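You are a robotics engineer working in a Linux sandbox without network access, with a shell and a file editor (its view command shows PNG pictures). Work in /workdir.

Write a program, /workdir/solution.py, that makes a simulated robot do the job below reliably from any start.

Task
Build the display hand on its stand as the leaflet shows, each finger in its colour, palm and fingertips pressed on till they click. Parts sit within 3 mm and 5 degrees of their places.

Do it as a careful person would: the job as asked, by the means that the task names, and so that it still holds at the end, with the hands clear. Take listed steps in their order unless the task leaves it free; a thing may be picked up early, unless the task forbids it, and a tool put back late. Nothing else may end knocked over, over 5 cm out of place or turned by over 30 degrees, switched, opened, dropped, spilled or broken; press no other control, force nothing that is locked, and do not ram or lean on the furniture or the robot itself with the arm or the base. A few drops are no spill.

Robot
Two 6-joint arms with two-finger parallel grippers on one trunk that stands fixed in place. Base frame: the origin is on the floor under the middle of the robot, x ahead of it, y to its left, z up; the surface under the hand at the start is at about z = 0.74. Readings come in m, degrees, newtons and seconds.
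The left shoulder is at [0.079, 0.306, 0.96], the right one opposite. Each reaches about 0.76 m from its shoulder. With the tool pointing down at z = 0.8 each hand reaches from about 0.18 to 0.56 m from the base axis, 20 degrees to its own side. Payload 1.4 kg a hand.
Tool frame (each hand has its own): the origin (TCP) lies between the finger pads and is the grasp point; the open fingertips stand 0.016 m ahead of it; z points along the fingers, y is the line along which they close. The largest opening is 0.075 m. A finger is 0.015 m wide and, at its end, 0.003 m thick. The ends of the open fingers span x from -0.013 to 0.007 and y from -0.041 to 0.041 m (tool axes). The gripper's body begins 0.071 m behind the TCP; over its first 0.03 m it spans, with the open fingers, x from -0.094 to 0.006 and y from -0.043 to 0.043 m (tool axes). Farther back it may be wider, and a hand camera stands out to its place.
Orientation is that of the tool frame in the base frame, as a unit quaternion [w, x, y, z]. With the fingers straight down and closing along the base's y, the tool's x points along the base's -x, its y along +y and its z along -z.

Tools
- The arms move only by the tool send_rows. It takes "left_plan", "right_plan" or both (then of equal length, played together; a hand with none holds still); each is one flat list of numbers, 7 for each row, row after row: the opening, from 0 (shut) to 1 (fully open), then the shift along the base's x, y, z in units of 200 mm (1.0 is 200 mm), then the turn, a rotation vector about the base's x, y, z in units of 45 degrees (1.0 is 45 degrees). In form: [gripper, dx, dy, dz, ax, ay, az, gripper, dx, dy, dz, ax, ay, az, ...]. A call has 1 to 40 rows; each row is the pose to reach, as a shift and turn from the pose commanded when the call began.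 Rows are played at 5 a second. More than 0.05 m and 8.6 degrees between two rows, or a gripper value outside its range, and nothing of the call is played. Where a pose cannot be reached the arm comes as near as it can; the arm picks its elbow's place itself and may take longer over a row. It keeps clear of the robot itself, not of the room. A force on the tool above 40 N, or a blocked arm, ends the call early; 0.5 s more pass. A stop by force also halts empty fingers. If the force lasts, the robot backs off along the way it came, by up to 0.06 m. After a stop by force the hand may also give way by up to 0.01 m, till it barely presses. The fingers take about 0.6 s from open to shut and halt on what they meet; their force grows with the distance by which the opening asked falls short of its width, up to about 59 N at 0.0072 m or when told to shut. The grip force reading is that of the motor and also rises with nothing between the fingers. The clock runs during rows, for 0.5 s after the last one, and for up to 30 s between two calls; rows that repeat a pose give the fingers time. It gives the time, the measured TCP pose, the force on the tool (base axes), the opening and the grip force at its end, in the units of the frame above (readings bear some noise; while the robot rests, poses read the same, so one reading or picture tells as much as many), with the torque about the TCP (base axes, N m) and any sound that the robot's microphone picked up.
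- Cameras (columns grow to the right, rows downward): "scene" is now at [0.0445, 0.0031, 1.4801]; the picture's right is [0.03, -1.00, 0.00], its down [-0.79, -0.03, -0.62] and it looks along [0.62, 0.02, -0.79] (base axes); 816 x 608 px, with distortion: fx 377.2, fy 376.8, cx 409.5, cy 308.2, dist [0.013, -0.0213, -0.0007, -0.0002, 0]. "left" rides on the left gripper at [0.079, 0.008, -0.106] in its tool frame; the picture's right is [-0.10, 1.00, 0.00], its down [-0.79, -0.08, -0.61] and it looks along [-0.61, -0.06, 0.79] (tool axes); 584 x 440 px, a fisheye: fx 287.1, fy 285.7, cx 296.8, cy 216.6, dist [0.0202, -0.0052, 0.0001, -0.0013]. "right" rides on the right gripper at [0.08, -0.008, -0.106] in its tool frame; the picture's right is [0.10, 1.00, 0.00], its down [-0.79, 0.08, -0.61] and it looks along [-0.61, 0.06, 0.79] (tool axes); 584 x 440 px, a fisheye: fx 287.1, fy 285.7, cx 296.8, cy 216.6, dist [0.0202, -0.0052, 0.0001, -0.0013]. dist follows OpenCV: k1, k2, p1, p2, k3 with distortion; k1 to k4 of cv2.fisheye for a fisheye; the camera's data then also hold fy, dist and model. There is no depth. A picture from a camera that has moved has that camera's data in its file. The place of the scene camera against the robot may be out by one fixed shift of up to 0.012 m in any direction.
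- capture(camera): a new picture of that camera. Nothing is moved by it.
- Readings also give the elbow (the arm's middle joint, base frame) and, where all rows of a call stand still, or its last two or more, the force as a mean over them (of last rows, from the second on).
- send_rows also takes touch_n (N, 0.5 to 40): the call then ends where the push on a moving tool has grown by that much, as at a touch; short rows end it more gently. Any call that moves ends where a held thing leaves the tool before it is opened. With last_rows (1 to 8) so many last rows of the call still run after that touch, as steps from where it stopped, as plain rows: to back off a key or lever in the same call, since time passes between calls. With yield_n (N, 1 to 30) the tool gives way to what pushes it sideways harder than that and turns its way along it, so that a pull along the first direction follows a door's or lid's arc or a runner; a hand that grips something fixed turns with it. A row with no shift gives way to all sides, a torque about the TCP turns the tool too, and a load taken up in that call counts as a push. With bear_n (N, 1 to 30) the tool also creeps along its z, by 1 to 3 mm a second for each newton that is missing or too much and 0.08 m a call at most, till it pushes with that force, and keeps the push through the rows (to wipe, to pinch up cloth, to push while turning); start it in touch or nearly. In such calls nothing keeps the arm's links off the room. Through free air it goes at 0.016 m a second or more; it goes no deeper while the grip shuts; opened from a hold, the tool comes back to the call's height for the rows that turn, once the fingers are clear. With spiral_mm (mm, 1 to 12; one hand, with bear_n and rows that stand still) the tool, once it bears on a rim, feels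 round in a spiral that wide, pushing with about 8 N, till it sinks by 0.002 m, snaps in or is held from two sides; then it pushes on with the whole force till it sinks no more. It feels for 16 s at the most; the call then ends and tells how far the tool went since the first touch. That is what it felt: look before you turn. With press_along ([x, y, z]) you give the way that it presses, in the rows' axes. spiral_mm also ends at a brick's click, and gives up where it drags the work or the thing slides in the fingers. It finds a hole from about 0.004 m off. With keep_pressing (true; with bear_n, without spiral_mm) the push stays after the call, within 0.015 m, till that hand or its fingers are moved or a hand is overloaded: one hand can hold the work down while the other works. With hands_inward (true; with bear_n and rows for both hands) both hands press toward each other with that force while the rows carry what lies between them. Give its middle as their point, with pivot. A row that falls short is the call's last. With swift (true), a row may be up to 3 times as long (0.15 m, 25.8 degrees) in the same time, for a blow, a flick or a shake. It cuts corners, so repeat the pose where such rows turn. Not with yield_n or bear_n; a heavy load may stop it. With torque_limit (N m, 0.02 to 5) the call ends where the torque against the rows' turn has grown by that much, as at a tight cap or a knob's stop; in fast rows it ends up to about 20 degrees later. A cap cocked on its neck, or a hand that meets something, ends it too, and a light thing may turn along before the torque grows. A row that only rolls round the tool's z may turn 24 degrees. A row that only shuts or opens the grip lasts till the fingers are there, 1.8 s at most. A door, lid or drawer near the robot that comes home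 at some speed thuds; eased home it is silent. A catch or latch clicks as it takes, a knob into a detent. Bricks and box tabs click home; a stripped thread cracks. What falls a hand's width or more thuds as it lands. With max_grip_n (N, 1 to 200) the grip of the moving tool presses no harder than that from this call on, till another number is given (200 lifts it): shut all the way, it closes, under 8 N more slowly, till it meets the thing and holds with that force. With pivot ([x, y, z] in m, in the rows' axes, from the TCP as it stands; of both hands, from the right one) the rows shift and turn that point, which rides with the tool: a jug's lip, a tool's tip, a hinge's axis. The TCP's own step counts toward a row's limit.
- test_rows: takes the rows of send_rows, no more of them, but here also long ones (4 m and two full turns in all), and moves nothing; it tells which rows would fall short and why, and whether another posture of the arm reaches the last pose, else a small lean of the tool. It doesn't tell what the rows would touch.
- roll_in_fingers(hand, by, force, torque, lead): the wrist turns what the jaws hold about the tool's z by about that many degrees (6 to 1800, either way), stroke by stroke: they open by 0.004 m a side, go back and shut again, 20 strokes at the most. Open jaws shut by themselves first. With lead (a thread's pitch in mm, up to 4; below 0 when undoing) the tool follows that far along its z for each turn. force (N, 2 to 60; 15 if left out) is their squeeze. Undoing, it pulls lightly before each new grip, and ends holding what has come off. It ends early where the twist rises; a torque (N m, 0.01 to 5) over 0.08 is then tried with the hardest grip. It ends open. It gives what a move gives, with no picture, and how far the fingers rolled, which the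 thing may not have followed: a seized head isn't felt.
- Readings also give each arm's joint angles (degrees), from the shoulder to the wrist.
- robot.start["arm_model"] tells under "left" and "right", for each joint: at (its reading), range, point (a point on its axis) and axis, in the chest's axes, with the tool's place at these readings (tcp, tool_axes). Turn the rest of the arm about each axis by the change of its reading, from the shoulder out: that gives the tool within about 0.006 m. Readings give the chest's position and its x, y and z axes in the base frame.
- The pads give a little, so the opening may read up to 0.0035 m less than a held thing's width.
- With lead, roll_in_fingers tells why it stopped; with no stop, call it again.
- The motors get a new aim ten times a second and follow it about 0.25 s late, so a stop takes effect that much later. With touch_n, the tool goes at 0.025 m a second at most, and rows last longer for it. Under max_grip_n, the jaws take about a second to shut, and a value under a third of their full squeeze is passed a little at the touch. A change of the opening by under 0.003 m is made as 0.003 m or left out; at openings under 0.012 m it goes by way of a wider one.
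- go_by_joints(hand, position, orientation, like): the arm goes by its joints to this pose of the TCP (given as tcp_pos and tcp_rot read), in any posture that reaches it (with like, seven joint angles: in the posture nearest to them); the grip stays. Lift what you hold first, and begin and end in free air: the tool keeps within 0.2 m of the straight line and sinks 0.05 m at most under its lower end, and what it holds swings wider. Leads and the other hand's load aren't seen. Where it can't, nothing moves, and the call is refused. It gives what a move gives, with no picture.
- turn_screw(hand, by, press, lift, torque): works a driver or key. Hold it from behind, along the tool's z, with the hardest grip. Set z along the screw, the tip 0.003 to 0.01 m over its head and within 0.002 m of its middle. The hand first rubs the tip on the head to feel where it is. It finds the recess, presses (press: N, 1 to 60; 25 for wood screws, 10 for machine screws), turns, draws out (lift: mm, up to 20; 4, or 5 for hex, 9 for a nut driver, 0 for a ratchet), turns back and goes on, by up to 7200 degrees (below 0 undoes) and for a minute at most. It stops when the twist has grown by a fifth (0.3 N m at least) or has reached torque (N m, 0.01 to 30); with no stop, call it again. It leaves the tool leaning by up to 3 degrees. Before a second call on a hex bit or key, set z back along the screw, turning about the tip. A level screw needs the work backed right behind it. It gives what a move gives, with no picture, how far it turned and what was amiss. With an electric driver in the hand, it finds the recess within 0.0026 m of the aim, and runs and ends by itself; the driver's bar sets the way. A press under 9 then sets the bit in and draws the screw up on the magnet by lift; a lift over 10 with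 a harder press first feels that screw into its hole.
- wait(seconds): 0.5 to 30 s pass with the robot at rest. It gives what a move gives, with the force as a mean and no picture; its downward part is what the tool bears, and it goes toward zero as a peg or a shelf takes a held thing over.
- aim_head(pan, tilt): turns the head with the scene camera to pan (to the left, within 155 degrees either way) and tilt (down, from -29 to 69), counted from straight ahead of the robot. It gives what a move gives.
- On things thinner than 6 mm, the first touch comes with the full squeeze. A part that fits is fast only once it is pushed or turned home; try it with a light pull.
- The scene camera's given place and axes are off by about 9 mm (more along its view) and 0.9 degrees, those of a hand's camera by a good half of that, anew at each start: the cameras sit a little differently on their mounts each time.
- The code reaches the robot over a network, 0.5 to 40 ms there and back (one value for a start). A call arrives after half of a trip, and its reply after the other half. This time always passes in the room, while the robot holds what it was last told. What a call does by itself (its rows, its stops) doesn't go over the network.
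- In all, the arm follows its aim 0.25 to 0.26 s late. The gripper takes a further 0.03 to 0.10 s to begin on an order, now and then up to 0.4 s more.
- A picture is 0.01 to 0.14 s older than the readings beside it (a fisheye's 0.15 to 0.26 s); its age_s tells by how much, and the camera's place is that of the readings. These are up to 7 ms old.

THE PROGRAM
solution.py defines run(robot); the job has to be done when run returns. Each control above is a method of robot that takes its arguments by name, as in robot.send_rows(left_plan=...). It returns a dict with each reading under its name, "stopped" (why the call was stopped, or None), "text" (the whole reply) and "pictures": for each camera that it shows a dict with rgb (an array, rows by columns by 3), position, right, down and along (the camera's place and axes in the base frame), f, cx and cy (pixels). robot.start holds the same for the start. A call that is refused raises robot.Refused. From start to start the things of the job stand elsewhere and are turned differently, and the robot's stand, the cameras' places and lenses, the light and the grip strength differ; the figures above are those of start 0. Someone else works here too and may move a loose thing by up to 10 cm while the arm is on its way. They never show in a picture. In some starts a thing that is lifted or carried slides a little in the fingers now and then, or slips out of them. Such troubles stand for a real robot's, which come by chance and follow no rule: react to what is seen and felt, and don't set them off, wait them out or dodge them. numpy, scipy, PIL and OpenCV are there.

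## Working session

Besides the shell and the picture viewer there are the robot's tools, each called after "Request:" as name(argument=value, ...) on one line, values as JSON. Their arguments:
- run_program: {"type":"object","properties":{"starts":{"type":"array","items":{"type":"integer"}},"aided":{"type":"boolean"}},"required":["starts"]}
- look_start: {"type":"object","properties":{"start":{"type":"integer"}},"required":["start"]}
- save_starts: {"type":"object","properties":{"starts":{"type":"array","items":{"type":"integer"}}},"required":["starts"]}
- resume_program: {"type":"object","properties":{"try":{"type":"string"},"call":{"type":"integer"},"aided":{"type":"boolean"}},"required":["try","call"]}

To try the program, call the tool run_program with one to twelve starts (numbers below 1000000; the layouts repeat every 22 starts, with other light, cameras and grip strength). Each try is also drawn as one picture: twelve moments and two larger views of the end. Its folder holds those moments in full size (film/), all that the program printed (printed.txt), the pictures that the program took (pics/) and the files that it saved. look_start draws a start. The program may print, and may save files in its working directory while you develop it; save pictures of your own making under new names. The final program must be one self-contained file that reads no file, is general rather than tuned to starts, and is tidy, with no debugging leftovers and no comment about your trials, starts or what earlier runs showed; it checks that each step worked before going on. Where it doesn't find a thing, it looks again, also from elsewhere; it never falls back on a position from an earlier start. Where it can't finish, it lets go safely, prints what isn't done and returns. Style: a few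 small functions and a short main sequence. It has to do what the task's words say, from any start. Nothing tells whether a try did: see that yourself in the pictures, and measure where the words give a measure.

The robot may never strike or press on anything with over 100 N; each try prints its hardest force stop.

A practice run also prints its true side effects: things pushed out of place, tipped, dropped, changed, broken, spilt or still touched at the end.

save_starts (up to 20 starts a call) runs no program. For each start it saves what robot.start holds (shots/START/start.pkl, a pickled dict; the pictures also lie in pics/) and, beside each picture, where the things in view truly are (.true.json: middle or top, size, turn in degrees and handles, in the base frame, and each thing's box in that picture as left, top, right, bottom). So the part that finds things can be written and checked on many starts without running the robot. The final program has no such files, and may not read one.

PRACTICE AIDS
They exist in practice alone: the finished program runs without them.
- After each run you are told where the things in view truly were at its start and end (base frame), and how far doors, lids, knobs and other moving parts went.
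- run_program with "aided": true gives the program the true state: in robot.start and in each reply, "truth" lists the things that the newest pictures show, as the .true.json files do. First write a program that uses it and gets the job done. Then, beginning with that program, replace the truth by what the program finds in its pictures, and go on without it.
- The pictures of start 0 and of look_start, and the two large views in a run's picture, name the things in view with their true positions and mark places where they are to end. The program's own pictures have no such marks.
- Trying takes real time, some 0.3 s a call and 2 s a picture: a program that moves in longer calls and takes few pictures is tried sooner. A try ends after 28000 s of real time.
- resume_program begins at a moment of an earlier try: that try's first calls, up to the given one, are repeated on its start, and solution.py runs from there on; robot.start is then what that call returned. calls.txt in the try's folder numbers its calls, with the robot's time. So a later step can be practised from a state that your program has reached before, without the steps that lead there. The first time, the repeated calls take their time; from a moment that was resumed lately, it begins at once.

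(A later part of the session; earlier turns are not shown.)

```bash
cd /workdir && wc -l src/*.py && cat src/e_job.py
```

```text
  193 src/a_base.py
  624 src/b_see.py
  276 src/c_move.py
  194 src/d_plan.py
  383 src/e_job.py
 1670 total


# ---------------------------------------------------------------- the job

# Poses for the right hand from which its camera surveys the table: x, y, z, yaw, lean.
VIEWS = [(0.28, -0.32, 0.95, 0, 0), (0.32, -0.12, 0.97, 60, 5), (0.44, -0.2, 0.99, -25, 25), (0.36, -0.34, 0.94, 40, -5)]
# Where a part is tried, in mm from its pin, till it goes on.
SEARCH = [(0, 0), (0, 0), (0, 2.5), (0, -2.5), (2.5, 0), (-2.5, 0)]
# Rounds of pushes, in newtons, for a part that has to click.
PUSHES = [(9, 17), (17, 22, 28), (22, 28, 33), (28, 33, 33)]
HAND_ROOM = box((-80, 80), (-22, 22), (55, 205))


class Seat(NamedTuple):
    """Where a part ends on its support, and how far above that it meets its pin (all in mm)."""
    part: str
    support: Thing
    x: float
    z: float
    entry: float
    clicks: bool = False

    def places(self, thing):
        tight = self.support.name == "palm"
        spare = 0 if self.clicks else self.entry - (12 if tight else 30)
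        return [Place(self.support.pose() @ frame(np.array([self.x, 0, self.z]) * MM, turn(z=yaw)), (self.entry + 20) * MM,
                      spare * MM, (5 if tight else 14) * MM, 22 * self.clicks, 180 if thing.round else 50)
                for yaw in ((0,) if thing.round else (0, np.pi))]

    def occupant(self, things):
        return next((thing for thing in things.values() if thing.parent is self.support and thing.name.startswith(self.part)
                     and abs(thing.local()[0, 3] / MM - self.x) < 10), None)


def leaflet(things):
    """The leaflet's steps, each a list of seats."""
    stand, palm, wrist = things["stand"], things["palm"], PLATE + CUFF_HEIGHT
    steps = [[Seat(part, stand, 0, z, TENON_TOP - z, part == "palm")]
             for part, z in (("cuff", PLATE), ("wrist ring", wrist), ("palm", wrist + RING_HEIGHT))]
    steps += [[Seat(f"{kind} {colour} segment", palm, x, foot + sum(lengths[:row]), sum(lengths[row:]) + PIN_STUB)
               for colour, (x, foot, lengths) in DIGITS.items() if row < len(lengths)] for row, kind in enumerate(("long", "short"))]
    tips = [Seat("fingertip", palm, x, foot + sum(lengths), PIN_STUB, True) for x, foot, lengths in DIGITS.values()]
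    return steps + [sorted(tips, key=lambda seat: seat.z)]


class Threading:
    """Brings a held part down its pin to target, its final pose on the support."""

    def __init__(self, arm, seat, target):
        self.arm, self.thing, self.seat, self.target, self.entry = arm, arm.load, seat, target, seat.entry * MM

    def offset(self):
        return (inverse(self.seat.support.pose() @ self.target) @ self.thing.pose())[:3, 3]

    def tool_at(self, offset):
        """The tool's pose with the part upright at an offset from its target."""
        return self.seat.support.pose() @ self.target @ frame(offset) @ inverse(self.thing.local())

    def go_to(self, height):
        self.arm.line(self.tool_at(height * UP))

    def align(self, aside):
        """Corrects the part's place and lean just over the pin by the pictures."""
        for _ in range(4):
            self.thing.unsettle(0.3)
            self.arm.world.look(self.arm.hand)
            if self.seat.clicks:
                self.arm.world.look("scene")
            leans = self.thing.pose()[2, 2] < np.cos(2.5 * DEG)
            if leans:
                self.go_to(self.entry + 7 * MM)
            mouth = self.tool_at(np.r_[np.multiply(aside, MM), self.entry])
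            if self.arm.nudge(self.thing.local()[:3, 3], mouth, 0.9 * MM, dipping=True)[0] < 0.9 * MM and not leans:
                return

    def press_home(self):
        """Pushes ever harder till the part clicks, unless it strays or isn't on its pin."""
        start = self.offset()[:2]
        for forces in PUSHES:
            for force in forces:
                if self.arm.push(self.tool_at(np.r_[start, self.offset()[2]]), force):
                    return True
                if np.linalg.norm(self.offset()[:2] - start) > 5 * MM or self.offset()[2] < -4 * MM:
                    return False
            if self.offset()[2] > self.entry - 3.5 * MM:
                return False
            self.arm.regrip()
        return False

    def attempt(self, aside, lowest):
        """True if the part went onto its pin down to lowest and, where it has to, clicked."""
        if self.offset()[2] < self.entry - 2 * MM:
            self.go_to(self.entry + 20 * MM)
        self.go_to(self.entry + 7 * MM)
        self.align(aside)
        mouth = self.thing.local()[:3, 3]
        self.arm.dip(mouth, self.offset()[2] - self.entry + 5 * MM)
        if self.offset()[2] > self.entry - 4 * MM:
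            self.arm.wiggle(mouth)
        if self.offset()[2] > self.entry + 3 * MM:
            return False
        if self.seat.entry == PIN_STUB:
            return self.press_home()
        self.go_to(max(lowest, self.entry - 15 * MM))
        if self.offset()[2] > self.entry - 6 * MM:
            return False
        self.go_to(lowest)
        return not self.seat.clicks or self.press_home()


class Builder:
    """The skills of the job."""

    def __init__(self, robot):
        self.world = World(robot)
        self.things = self.world.things
        self.arms = {hand: Arm(robot, self.world, hand) for hand in SIDE}
        self.area = None

    def use(self, hand):
        """The arm of that hand, with the other one out of its way."""
        for arm in self.arms.values():
            if arm.hand != hand:
                arm.park()
        return self.arms.get(hand)

    def overview(self):
        self.use(None)
        return self.world.look("scene")

    def view(self, hand, x, y, z, yaw, lean):
        arm = self.use(hand)
        for height in (z, z + 0.05):
            q = arm.reach(frame((x, -y * SIDE[hand], height), tool_axes(-yaw * DEG * SIDE[hand], lean * DEG)))
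            if q is not None and arm.room(q, self.world.cloud()) > 0.02:
                arm.travel(q)
                return self.world.look(hand)

    def survey(self):
        """Finds the parts, and learns the arms' errors from a few views."""
        self.use(None)
        sight = self.world.sight("scene")
        self.world.fixtures = sight.upright_card()
        sight.study()
        for hand, view in itertools.product(SIDE, VIEWS):
            self.view(hand, *view)
        self.find([self.things["stand"]])
        self.area = ConvexHull([t.middle()[:2] for t in self.things.values() if t.known]).equations
        for thing in self.things.values():
            thing.may_lie = True

    def find(self, things):
        """Looks with the head and then with the hands till the place of one of these things is known."""
        def found():
            return [thing for thing in things if thing.known and not thing.lost]

        for look in [self.overview] + [partial(self.view, hand, *view) for hand, view in itertools.product(SIDE, VIEWS)] + [self.overview]:
            if not found():
                look()
        if not found():
            raise Stuck(f"the {things[0].name} can't be found")
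        return found()

    def stops(self, thing, avoiding=None):
        """Places on a few empty spots among the parts, handy for either arm or for both."""
        grid = np.mgrid[0.2:0.7:0.015, -0.6:0.6:0.015].reshape(2, -1).T
        grid = grid[(grid @ self.area[:, :2].T + self.area[:, 2]).max(1) < 0]
        room = cKDTree(self.world.cloud(thing)[:, :2]).query(grid)[0]
        for other, distance in [(self.things["stand"], 0.1)] + [(avoiding, 0.22)] * bool(avoiding):
            room = np.minimum(room, np.linalg.norm(grid - other.middle()[:2], axis=1) - distance)
        room -= abs(thing.skin[:, 0]).max()
        far = np.array([np.linalg.norm(grid - shoulder(hand)[:2], axis=1) for hand in SIDE])
        spots, free = [], room > min(0.025, room.max() / 2)
        for unhandy in (abs(far - 0.38).max(0), *abs(far - 0.38), abs(far - 0.38).max(0), *abs(far - 0.3)):
            if free.any():
                spots.append(grid[free][(np.minimum(room, 0.08) - 0.5 * unhandy)[free].argmax()])
                free &= np.linalg.norm(grid - spots[-1], axis=1) > 0.06
        return [Place(frame(np.r_[spot, 0]) @ rest) for spot in spots for rest in thing.stop_poses()]

    def take(self, arm, move):
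        """Picks a thing up; false if it isn't where it was thought to be, or the fingers get no hold of it."""
        def shows():
            return thing in self.world.look(arm.hand) or thing in self.world.look("scene")

        def moved():
            change = inverse(way.place.T) @ thing.pose()
            return np.linalg.norm(change[:3, 3]) > 5 * MM or np.linalg.norm(rotvec(change)) > 10 * DEG

        def tool():
            return thing.pose() @ inverse(way.place.T) @ way.tool

        thing, way = move.thing, move.take
        _, point, width = move.grip.hold.on(thing)
        arm.opening = min(width + way.place.play, OPEN)
        arm.travel(way.hover)
        measured = shows()
        if moved():
            return False
        if measured or len(thing.failures) > 1 and not thing.lost:
            arrived = arm.line(raised(tool(), 1 * MM))
            shows()
            if arrived and not moved() and arm.nudge(GRIP_POINT, tool(), 1.5 * MM)[-1] < 4 * MM:
                arm.pick(thing, point, width)
            if not arm.load:
                arm.grip(width + way.place.play)
            arm.rise(way.place.rise)
        if not arm.load:
            thing.failures.append(move.grip)
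        self.world.look(arm.hand)
        return bool(arm.load)

    def set_down(self, arm, way, target):
        thing = arm.load
        arm.travel(way.hover)
        thing.unsettle(1)
        self.world.look(arm.hand)
        arm.line(target @ inverse(thing.local()))
        arm.release(way.place.play)
        thing.lay(frame((thing.middle() - apply(way.place.T, thing.solids[0].middle)) * (1, 1, 0)) @ way.place.T, 3)
        arm.rise(way.place.rise)
        self.world.look(arm.hand)

    def thread(self, arm, move, seat, target):
        """Puts the held part on its seat; it stays in the hand if it won't go on and comes off again."""
        thing, way, threading = move.thing, move.put, Threading(arm, seat, target)
        try:
            arm.travel(way.hover)
            thing.unsettle(1)
            self.world.look(arm.hand)
            if not any(threading.attempt(aside, way.height) for aside in SEARCH):
                thing.failures.append(move.grip)
                threading.go_to(way.place.rise)
                if threading.offset()[2] > threading.entry:
                    return
                print(f"The {thing.name} sticks on its pin and may not be home.")
        except Slipped:
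            if np.linalg.norm(threading.offset()[:2]) > 5 * MM:
                raise
        felt = bool(arm.load)
        arm.release(way.place.play)
        thing.put(seat.support, target, [0.4, 0.4, 2 if felt else 6, 0.5, 0.5, 0 if thing.round else 2])
        arm.rise(way.place.rise - way.height)
        if felt:
            self.world.look(arm.hand)
        elif self.unseen([thing]):
            thing.drop()
        elif thing.local()[2, 3] > target[2, 3] + 3 * MM:
            thing.put(None, thing.pose(), [1, 1, 1, 1, 1, 1])

    def unseen(self, parts):
        """Looks at fitted parts from before or behind the hand, and gives those that don't show."""
        middle, across = np.mean([part.middle() for part in parts], 0), heading(self.things["stand"].pose()[:3, 1])
        cloud, views = self.world.cloud(), []
        for arm, yaw, lean in itertools.product(self.arms.values(), range(0, 360, 20), (25, 40)):
            tool = frame(middle, tool_axes(across + yaw * DEG, lean * DEG)) @ frame(-0.12 * UP)
            q = arm.reach(tool)
            if q is not None and arm.room(q, cloud) > 0.02:
                views.append((posture_cost(q, tool) + 2 * np.sin(yaw * DEG) ** 2 - lean / 40, arm.hand, q))
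        for _, hand, q in sorted(views, key=lambda view: view[0])[:9:4]:
            if parts:
                self.use(hand).travel(q)
                fits = self.world.look(hand)
                parts = [part for part in parts if fits.get(part, 0) < 0.45]
        return parts

    def check(self, seats):
        """True unless a part that was felt to go onto one of these seats doesn't show there but on the table."""
        unseen = self.unseen([seat.occupant(self.things) for seat in seats])
        for part in unseen:
            part.lost = True
            self.overview()
            part.lost = False
        return all(part.parent for part in unseen)

    def carry(self, move, seat=None):
        """Makes one move, onto a seat or to a stop on the table; a part that doesn't get there is put back."""
        arm, thing = self.use(move.grip.hand), move.thing
        target = move.put.tool @ inverse(move.take.tool) @ move.take.place.T
        on_support = inverse(seat.support.pose()) @ target if seat else None
        try:
            try:
                if self.take(arm, move):
                    self.thread(arm, move, seat, on_support) if seat else self.set_down(arm, move.put, target)
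            finally:
                if arm.load:
                    self.set_down(arm, move.take, move.take.place.T)
        except Slipped:
            arm.release(5 * MM)
            thing.drop()
            arm.rise(20 * MM)
            self.world.robot.wait(seconds=3)

    def drag(self, thing, arm, stages):
        """Draws a thing along under the shut fingertips."""
        place = thing.middle()
        self.use(arm.hand).opening = 0
        arm.travel(arm.reach(stages[0], 0))
        self.world.look(arm.hand)
        shift = frame(thing.middle() - place)
        if not thing.lost and np.linalg.norm(shift[:3, 3]) < 15 * MM:
            arm.line(shift @ stages[1])
            arm.line(shift @ stages[-1], 0.008)
            arm.rise(HOVER)
            thing.lay(frame((stages[-1] - stages[1])[:3, 3] / 2) @ thing.pose(), 25)
            self.world.look(arm.hand)

    def blocker(self, thing, possible):
        """The nearest loose part that keeps something from being possible for a thing, if any does."""
        others = sorted((t for t in self.world.loose() if t.known and t is not thing), key=lambda t: np.linalg.norm(t.middle() - thing.middle()))
        if possible(self.world.cloud(thing, *others)) and not possible(self.world.cloud(thing)):
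            return next(other for n, other in enumerate(others) if possible(self.world.cloud(thing, *others[:n + 1])))

    def free(self, thing):
        """Gets at a thing that no grip reaches: clears away a neighbour that is in the way, or drags it. False if it can't."""
        arms = self.arms.values()
        blocker = self.blocker(thing, partial(grips_at, arms, thing, thing.pose()))
        if not blocker and (drag := first_drag(arms, thing, self.world.cloud(thing))):
            self.drag(thing, *drag)
            return True
        blocker = blocker or self.blocker(thing, partial(first_drag, arms, thing))
        move = blocker and plan(arms, blocker, self.stops(blocker, thing), [], self.world.cloud(blocker), True)
        if move:
            self.carry(move)
        return bool(move)

    def clear_site(self):
        """Fetches the finger parts that the finished hand would make hard to get at."""
        arms, stand = self.arms.values(), self.things["stand"]
        site = np.vstack([self.world.fixtures, apply(stand.pose(), np.vstack([stand.skin, HAND_ROOM.skin(8 * MM)]))])
        for thing in [t for t in self.world.loose() if t.known and t.radius < 15 * MM and t.round]:
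            for _ in range(5):
                if any(way.cost < 1.2 for way in ways(arms, thing, holds(thing), Place(thing.pose()), site).values()):
                    break
                move = plan(arms, thing, self.stops(thing), [], self.world.cloud(thing), True)
                if move:
                    self.carry(move)
                elif not self.free(thing):
                    break
                self.find([thing])

    def parts_for(self, seat):
        return self.find([thing for thing in self.world.loose() if thing.name.startswith(seat.part)])

    def advance(self, seats):
        """Makes one move toward filling one of the seats."""
        if any(thing.lost for thing in self.things.values()):
            self.overview()
        self.find([self.things["stand"]])
        for askew, seat in itertools.product((False, True), seats):
            parts = self.parts_for(seat)
            goals = seat.places(parts[0])
            for detours in (False, True):
                moves = [plan(self.arms.values(), thing, goals, self.stops(thing) * detours, self.world.cloud(thing), askew) for thing in parts]
                move = min(filter(None, moves), key=lambda m: m.cost, default=None)
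                if move and (detours or move.cost < REGRIP_COST):
                    return self.carry(move, seat if any(move.put.place is goal for goal in goals) else None)
        if not any(self.free(thing) for seat in seats for thing in self.parts_for(seat)):
            raise Stuck(f"the {seats[0].part} can't be reached")

    def empty(self, seats):
        return [seat for seat in seats if not seat.occupant(self.things)]

    def do_step(self, seats):
        """Fills the seats of one step and checks them."""
        for _ in range(10 + 4 * len(seats)):
            if self.empty(seats):
                self.advance(self.empty(seats))
            elif self.check(seats):
                return
        raise Stuck("a part doesn't go on")


def run(robot):
    builder = Builder(robot)
    steps = leaflet(builder.things)
    try:
        builder.survey()
        builder.clear_site()
        for seats in steps:
            builder.do_step(seats)
    except (Stuck, robot.Refused) as trouble:
        print(f"Stopped: {trouble}. Not fitted: {', '.join(seat.part for seat in builder.empty(sum(steps, [])))}.")
    builder.use(None)
```

```bash
cd /workdir && cat src/c_move.py
```

```text
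# ---------------------------------------------------------------- clearance

def stacked_planes(solids):
    most = max(len(solid.planes) for solid in solids)
    return np.array([np.resize(solid.planes, (most, 4)) for solid in solids], np.float32)


TOOL_PLANES = stacked_planes(FINGER_SOLIDS[1] + GRIPPER_SOLIDS)
BODY_CORNERS = np.vstack([solid.corners for solid in GRIPPER_SOLIDS])
FINGER_CORNERS = np.vstack([solid.corners for solid in FINGER_SOLIDS[1] + FINGER_SOLIDS[-1]])
HAND_CAMERA = MM * np.array([79, 0, -106])
TOOL_OUTLINE = np.vstack([HAND_CAMERA, MM * np.array([(-44, 0, -166)] + [(x, side * y, z) for side in (1, -1) for x, y, z in
                                                                         ((-90, 40, -85), (0, 40, -85), (0, 20, 5))])])
BEAM_MIDDLE, BEAM_HALF = np.array([0, 0, 0.843]), np.array([0.187, 0.47, 0.04])


def clearance(T, width, cloud, margin=0.0):
    """How near a tool at T comes to a cloud of points, up to 30 mm; all but the fingers count margin nearer."""
    local = (cloud - T[:3, 3]) @ T[:3, :3]
    local[:, 1] = abs(local[:, 1])
    local = local[(local[:, 1] < 0.09) & (abs(local[:, 0]) < 0.13) & (local[:, 2] < 0.046)].astype(np.float32)
    if not len(local):
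        return 0.03
    planes, fingers = TOOL_PLANES.copy(), len(FINGER_PIECES)
    planes[:fingers, :, 3] -= planes[:fingers, :, 1] * width / 2
    planes[fingers:, :, 3] -= margin
    return min((planes[..., :3] @ local.T + planes[..., 3:]).max(1).min(), 0.03)


def height_over_table(T, margin=0.0):
    return min((FINGER_CORNERS @ T[2, :3]).min(), (BODY_CORNERS @ T[2, :3]).min() - margin) + T[2, 3] - TABLE


def link_clearance(points, axes, cloud):
    """How near the forearm, the wrist and the motor that stands out from it come to the table or a cloud of points."""
    middles = np.vstack([np.linspace(points[2], points[3], 5)[2:], points[4], points[4] - 0.068 * axes[4]])
    lowest = middles[:, 2].min()
    high = cloud[cloud[:, 2] > lowest - 0.08]
    return np.linalg.norm(high[:, None] - middles, axis=2).min(initial=min(0.08, lowest - TABLE)) - 0.05


def body_clearance(hand, q):
    """How near an arm comes to the room that the robot keeps round its beam, its post and the upper arm."""
    T, joints, _ = forward(hand, q)
    points = np.vstack([np.linspace(joints[2], joints[3], 3), apply(T, TOOL_OUTLINE)])
    outside = abs(points - BEAM_MIDDLE) - BEAM_HALF
    beam = np.linalg.norm(outside.clip(0), axis=1) + outside.max(1).clip(None, 0)
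    upper_arm = np.linalg.norm(points[3:, None] - np.linspace(joints[1], joints[2], 9), axis=2)
    return min(beam[:3].min() - 0.04, beam[3:].min(), np.linalg.norm(points[:, :2], axis=1).min() - 0.1, upper_arm.min() - 0.07)


def raised(T, height):
    return frame(height * UP) @ T


# ---------------------------------------------------------------- moving

GRIP_POINT = np.array([0, 0, 12 * MM])
LAG = np.radians([0.17, 0.39, 0.35, 0.26, 0.27, 0.27])
COMPLIANCE = ArmModel.FLEX + 1 / np.array([80, 80, 80, 11, 11, 11])


def pushing(hand, q, force, point=GRIP_POINT):
    """The joint aims with which an arm held at q exerts a force at a point of its tool."""
    T, points, axes = forward(hand, q)
    return q + COMPLIANCE * (np.cross(axes, apply(T, point) - points) @ force)


class Stuck(Exception):
    """The job can't go on."""


class Slipped(Exception):
    """A held thing has left the fingers."""


class Arm:
    """Moves one arm through joint angles, allowing for its joints' friction and give."""

    def __init__(self, robot, world, hand):
        self.robot, self.world, self.hand, self.model = robot, world, hand, world.arms[hand]
        self.aim, self.opening, self.load, self.span, self.clicked = self.model.q, OPEN, None, 0, False
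        self.parking, self.aim_doubt = np.radians([75 * SIDE[hand], -5, 100, 65, 0, 0]), 0.3

    def read(self, name):
        return self.world.reading[f"{self.hand}_{name}"]

    def pose(self):
        return self.model.pose()

    def reach(self, T, spare=3 * DEG):
        """The posture for a true tool pose, flex aside; None if it lies too near the arm's limits."""
        q = self.model.readings_for(T, exact=False)
        return q if q is not None and (q > LOWEST + spare).all() and (q < HIGHEST - spare).all() and q[2] > 25 * DEG else None

    def bearing(self, q):
        """How far the joints' aims have to lie beyond q to bear the load."""
        return pushing(self.hand, q, self.load.weight * UP) - q if self.load else np.zeros(6)

    def send(self, path, rest=1, step=0.03):
        """Plays a path of joint aims as rows; true if nothing stood in the way."""
        aims = [self.aim]
        for q in path:
            aims += list(np.linspace(aims[-1], q, self.steps(aims[-1], q, step) + 1)[1:])
        aims += aims[-1:] * rest
        for first in range(0, len(aims) - 1, 24):
            start, *poses = (forward(self.hand, q)[0] for q in aims[first:first + 25])
            rows = [(self.opening / OPEN, *(T - start)[:3, 3] / 0.2, *rotvec(T @ inverse(start)) / (45 * DEG)) for T in poses]
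            reply = self.robot.send_rows(**{self.hand + "_plan": np.ravel(rows).tolist()})
            self.world.take(reply)
            self.clicked |= "snap" in reply["text"] or "click" in reply["text"]
            halted = reply["stopped"] or "short" in reply["text"] or "out of reach" in reply["text"]
            self.aim = aims[first + len(rows)]
            if halted:  # the robot now aims at where it stood under load, before it sprang back
                gap = max((aim - self.model.q for aim in aims[first + 1:first + 25]), key=np.linalg.norm)
                self.aim, self.aim_doubt = self.model.q + 0.09 * gap * ("blocked" in reply["text"]), 0.8
            if self.load and self.read("width") < self.span / 2:
                self.load = None
                raise Slipped
            if halted or "leant" in reply["text"]:
                return False
        return True

    def follow(self, path, step, free=False):
        """Goes along joint readings and ends at rest on the last; in free air, that shows where the robot truly aims."""
        lead, aims = self.aim - self.model.q, []
        for before, q in zip([self.model.q] + path, path):
            lead = np.where(abs(q - before) > 0.05 * DEG, self.bearing(q) + LAG * np.sign(q - before), lead)
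            aims.append(q + lead)
        if not self.send(aims, 1, step):
            return False
        self.model.came_from(before)
        if free:
            seen = self.model.q + lead
            far = np.linalg.norm((forward(self.hand, seen)[0] - forward(self.hand, self.aim)[0])[:3, 3]) > 10 * MM
            share = max(self.aim_doubt, 0.7 * far, 0.12)
            self.aim, self.aim_doubt = self.aim + share * (seen - self.aim), share / (1 + share)
        return True

    def steps(self, a, b, step):
        poses = [forward(self.hand, q)[0] for q in np.linspace(a, b, 5)]
        shares = [max(np.linalg.norm((B - A)[:3, 3]) / step, np.linalg.norm(rotvec(B @ inverse(A))) / (7 * DEG))
                  for A, B in zip(poses, poses[1:])]
        return max(1, int(np.ceil(4 * max(shares))))

    def line(self, T, step=0.015):
        """Goes straight to a true tool pose, slowing toward the end."""
        start = self.pose()
        shift, spin = (T - start)[:3, 3], rotvec(T @ inverse(start))
        shares = np.sin(np.linspace(0, np.pi / 2, int(np.linalg.norm(shift) / step) + 2)[1:])
        path = [self.model.readings_for(frame(start[:3, 3] + s * shift, turn(*s * spin) @ start[:3, :3])) for s in shares]
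        path = [np.clip(q, LOWEST, HIGHEST) for q in itertools.takewhile(lambda q: q is not None, path)]
        return bool(path) and self.follow(path, 1.5 * step) and len(path) == len(shares)

    def levers(self, point):
        """How a point of the tool moves and turns with each joint."""
        T, points, axes = forward(self.hand, self.model.q + self.model.slack(self.model.torque, self.model.sides))
        R = self.model.footing()[:3, :3]
        return np.cross(axes, apply(T, point) - points) @ R.T, axes @ R.T

    def shift(self, change):
        """Turns some joints a little while friction holds the others."""
        q, sign = self.model.q + self.bearing(self.model.q), np.sign(change)
        gap = self.aim - q
        return self.send([q + np.where(sign, change + sign * np.maximum(LAG, sign * gap), 0.6 * gap)])

    def nudge(self, point, T, within, dipping=False):
        """Brings a point of the tool to where it lies at pose T, by the fewest and finest joints; gives its distance at each try.

        With dipping it only has to be where the shoulder alone would lower it to there.
        """
        distances, coarseness = [], np.full(6, 0.13 * DEG)
        while True:
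            levers, axes = self.levers(point)
            flatten = np.eye(3) - np.outer(levers[1], UP) / levers[1, 2] * dipping
            miss = np.r_[flatten @ apply(T - self.pose(), point), 0, 0.02 * rotvec(T @ inverse(self.pose()))]
            distances.append(np.linalg.norm(miss[:3]))
            if distances[-1] < within or len(distances) > 5:
                return distances
            effects, offers = np.vstack([flatten @ levers.T, 0.2 * levers[:, 2], 0.02 * axes.T]), []
            for joints in (list(c) for n in (1, 2, 3) for c in itertools.combinations(range(6), n)):
                A, change = np.vstack([effects[:, joints], 0.01 * np.eye(len(joints))]), np.zeros(6)
                change[joints], residual = np.linalg.lstsq(A, np.pad(miss, (0, len(joints))), rcond=None)[:2]
                offers.append((residual.sum() + np.square(A * coarseness[joints]).sum(), change))
            q, change = self.model.q, min(offers, key=lambda offer: offer[0])[1]
            if not self.shift(change):
                return distances + [np.inf]
            coarseness = np.maximum(coarseness, abs(self.model.q - q - change) * (change != 0))

    def dip(self, point, depth):
        """Lowers a point of the tool by the shoulder alone, which hardly lets it stray."""
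        return self.shift(-depth / self.levers(point)[0][1, 2] * (np.arange(6) == 1))

    def wiggle(self, point):
        """Leans lightly on a point of the load and urges it to all sides in turn, so that a chamfer can draw it in."""
        forces = [(1.2 * np.cos(a), 1.2 * np.sin(a), -2.5) for a in np.arange(0, 720, 60) * DEG]
        self.send([pushing(self.hand, self.model.q, force, point) for force in [-2.5 * UP] * 2 + forces + [-2.5 * UP, -2 * UP]])

    def push(self, T, force):
        """Gives one short push straight down from a true tool pose; true if a click was heard."""
        self.clicked, q = False, self.model.readings_for(T)
        self.send([pushing(self.hand, q, -f * UP) for f in (0.9 * force, force, 0.97 * force, 1.5)], 0, 0.025)
        return self.clicked

    def regrip(self):
        """Lets go for a moment, which takes the strain off a part that is wedged on its pin."""
        self.send([self.model.q])
        T = self.pose()
        self.grip(self.span + 5 * MM)
        self.nudge(GRIP_POINT, T, 2.5 * MM)
        self.grip(0)

    def grip(self, opening):
        self.opening = float(np.clip(opening, 0, OPEN))
        self.send([self.aim])

    def pick(self, thing, point, width):
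        """Shuts the fingers on a point of a thing, which is the load from then on if the width is right."""
        self.grip(0)
        self.span = self.read("width")
        thing.lost = not 0.6 * width < self.span < width + 4 * MM
        if not thing.lost:
            held = inverse(self.pose()) @ thing.pose()
            spot, axis = apply(held, point), held[:3, 2]
            squaring = turn(*np.cross(axis, axis * (1, 0, 1)) * (abs(axis[1]) < 0.3))
            thing.put(self.model, frame(spot * (1, 0, 1), squaring) @ frame(-spot) @ held, [1, 0.3, 1, 1, 2, 1], spot * (1, 0, 1))
            self.load = thing

    def release(self, play):
        self.load = None
        self.grip(self.span + play)

    def rise(self, height):
        self.line(raised(self.pose(), height))

    def room(self, q, cloud):
        """The clearance of the arm and its load at some joint readings."""
        T, points, axes = forward(self.hand, q + self.model.slack(gravity_torque(self.hand, q), 0))
        T, points = self.model.footing() @ T, apply(self.model.footing(), points)
        room = min(clearance(T, max(self.opening, self.read("width")), cloud), height_over_table(T),
                   link_clearance(points, axes, cloud), body_clearance(self.hand, q))
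        if self.load:
            held = T @ self.load.local()
            near = apply(inverse(held), cloud)
            near = near[np.linalg.norm(near, axis=1) < self.load.height + 0.1]
            room = min([room, apply(held, self.load.skin)[:, 2].min() - TABLE]
                       + [solid.distances(near).max(1).min(initial=1) for solid in self.load.solids[:2]])
        return room

    def travel(self, goal):
        """Goes to a posture, as reach gives it, by the shortest of some ways that lead clear over everything."""
        start, cloud = self.model.q, self.world.cloud(self.load)
        goal = goal + self.model.slack(0, 0) - self.model.slack(gravity_torque(self.hand, goal), 0)
        lifts = np.radians([(0, -a, b, -c, 0, 0) for a, b, c in
                            ((0, 0, 0), (10, 0, 0), (20, 0, 0), (20, 20, 0), (20, 0, 20), (35, 10, 0), (35, 35, 0), (50, 30, 10))])
        wanted = min(0.02, self.room(start, cloud) - 1 * MM, self.room(goal, cloud) - 1 * MM)
        best = -np.inf, None
        for out, back in sorted(itertools.product(lifts, lifts), key=lambda pair: abs(np.array(pair)).sum()):
            path = [start] + [np.clip(q, LOWEST + 2 * DEG, HIGHEST - 2 * DEG) for q in (start + out, goal + back)] + [goal]
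            room = np.inf
            for q in (q for a, b in zip(path, path[1:]) for q in np.linspace(a, b, int(abs(b - a).max() / (2 * DEG)) + 1)[1:]):
                room = min(room, self.room(q, cloud))
                if room <= best[0]:
                    break
            best = max(best, (room, path), key=lambda way: way[0])
            if room >= wanted:
                break
        path = [q for a, q in zip(best[1], best[1][1:]) if abs(q - a).max() > 1e-6]
        if path:
            self.follow(path, 0.03 if self.load else 0.045, free=True)

    def park(self):
        if abs(self.model.q - self.parking).max() > 3 * DEG:
            self.travel(self.parking)
```

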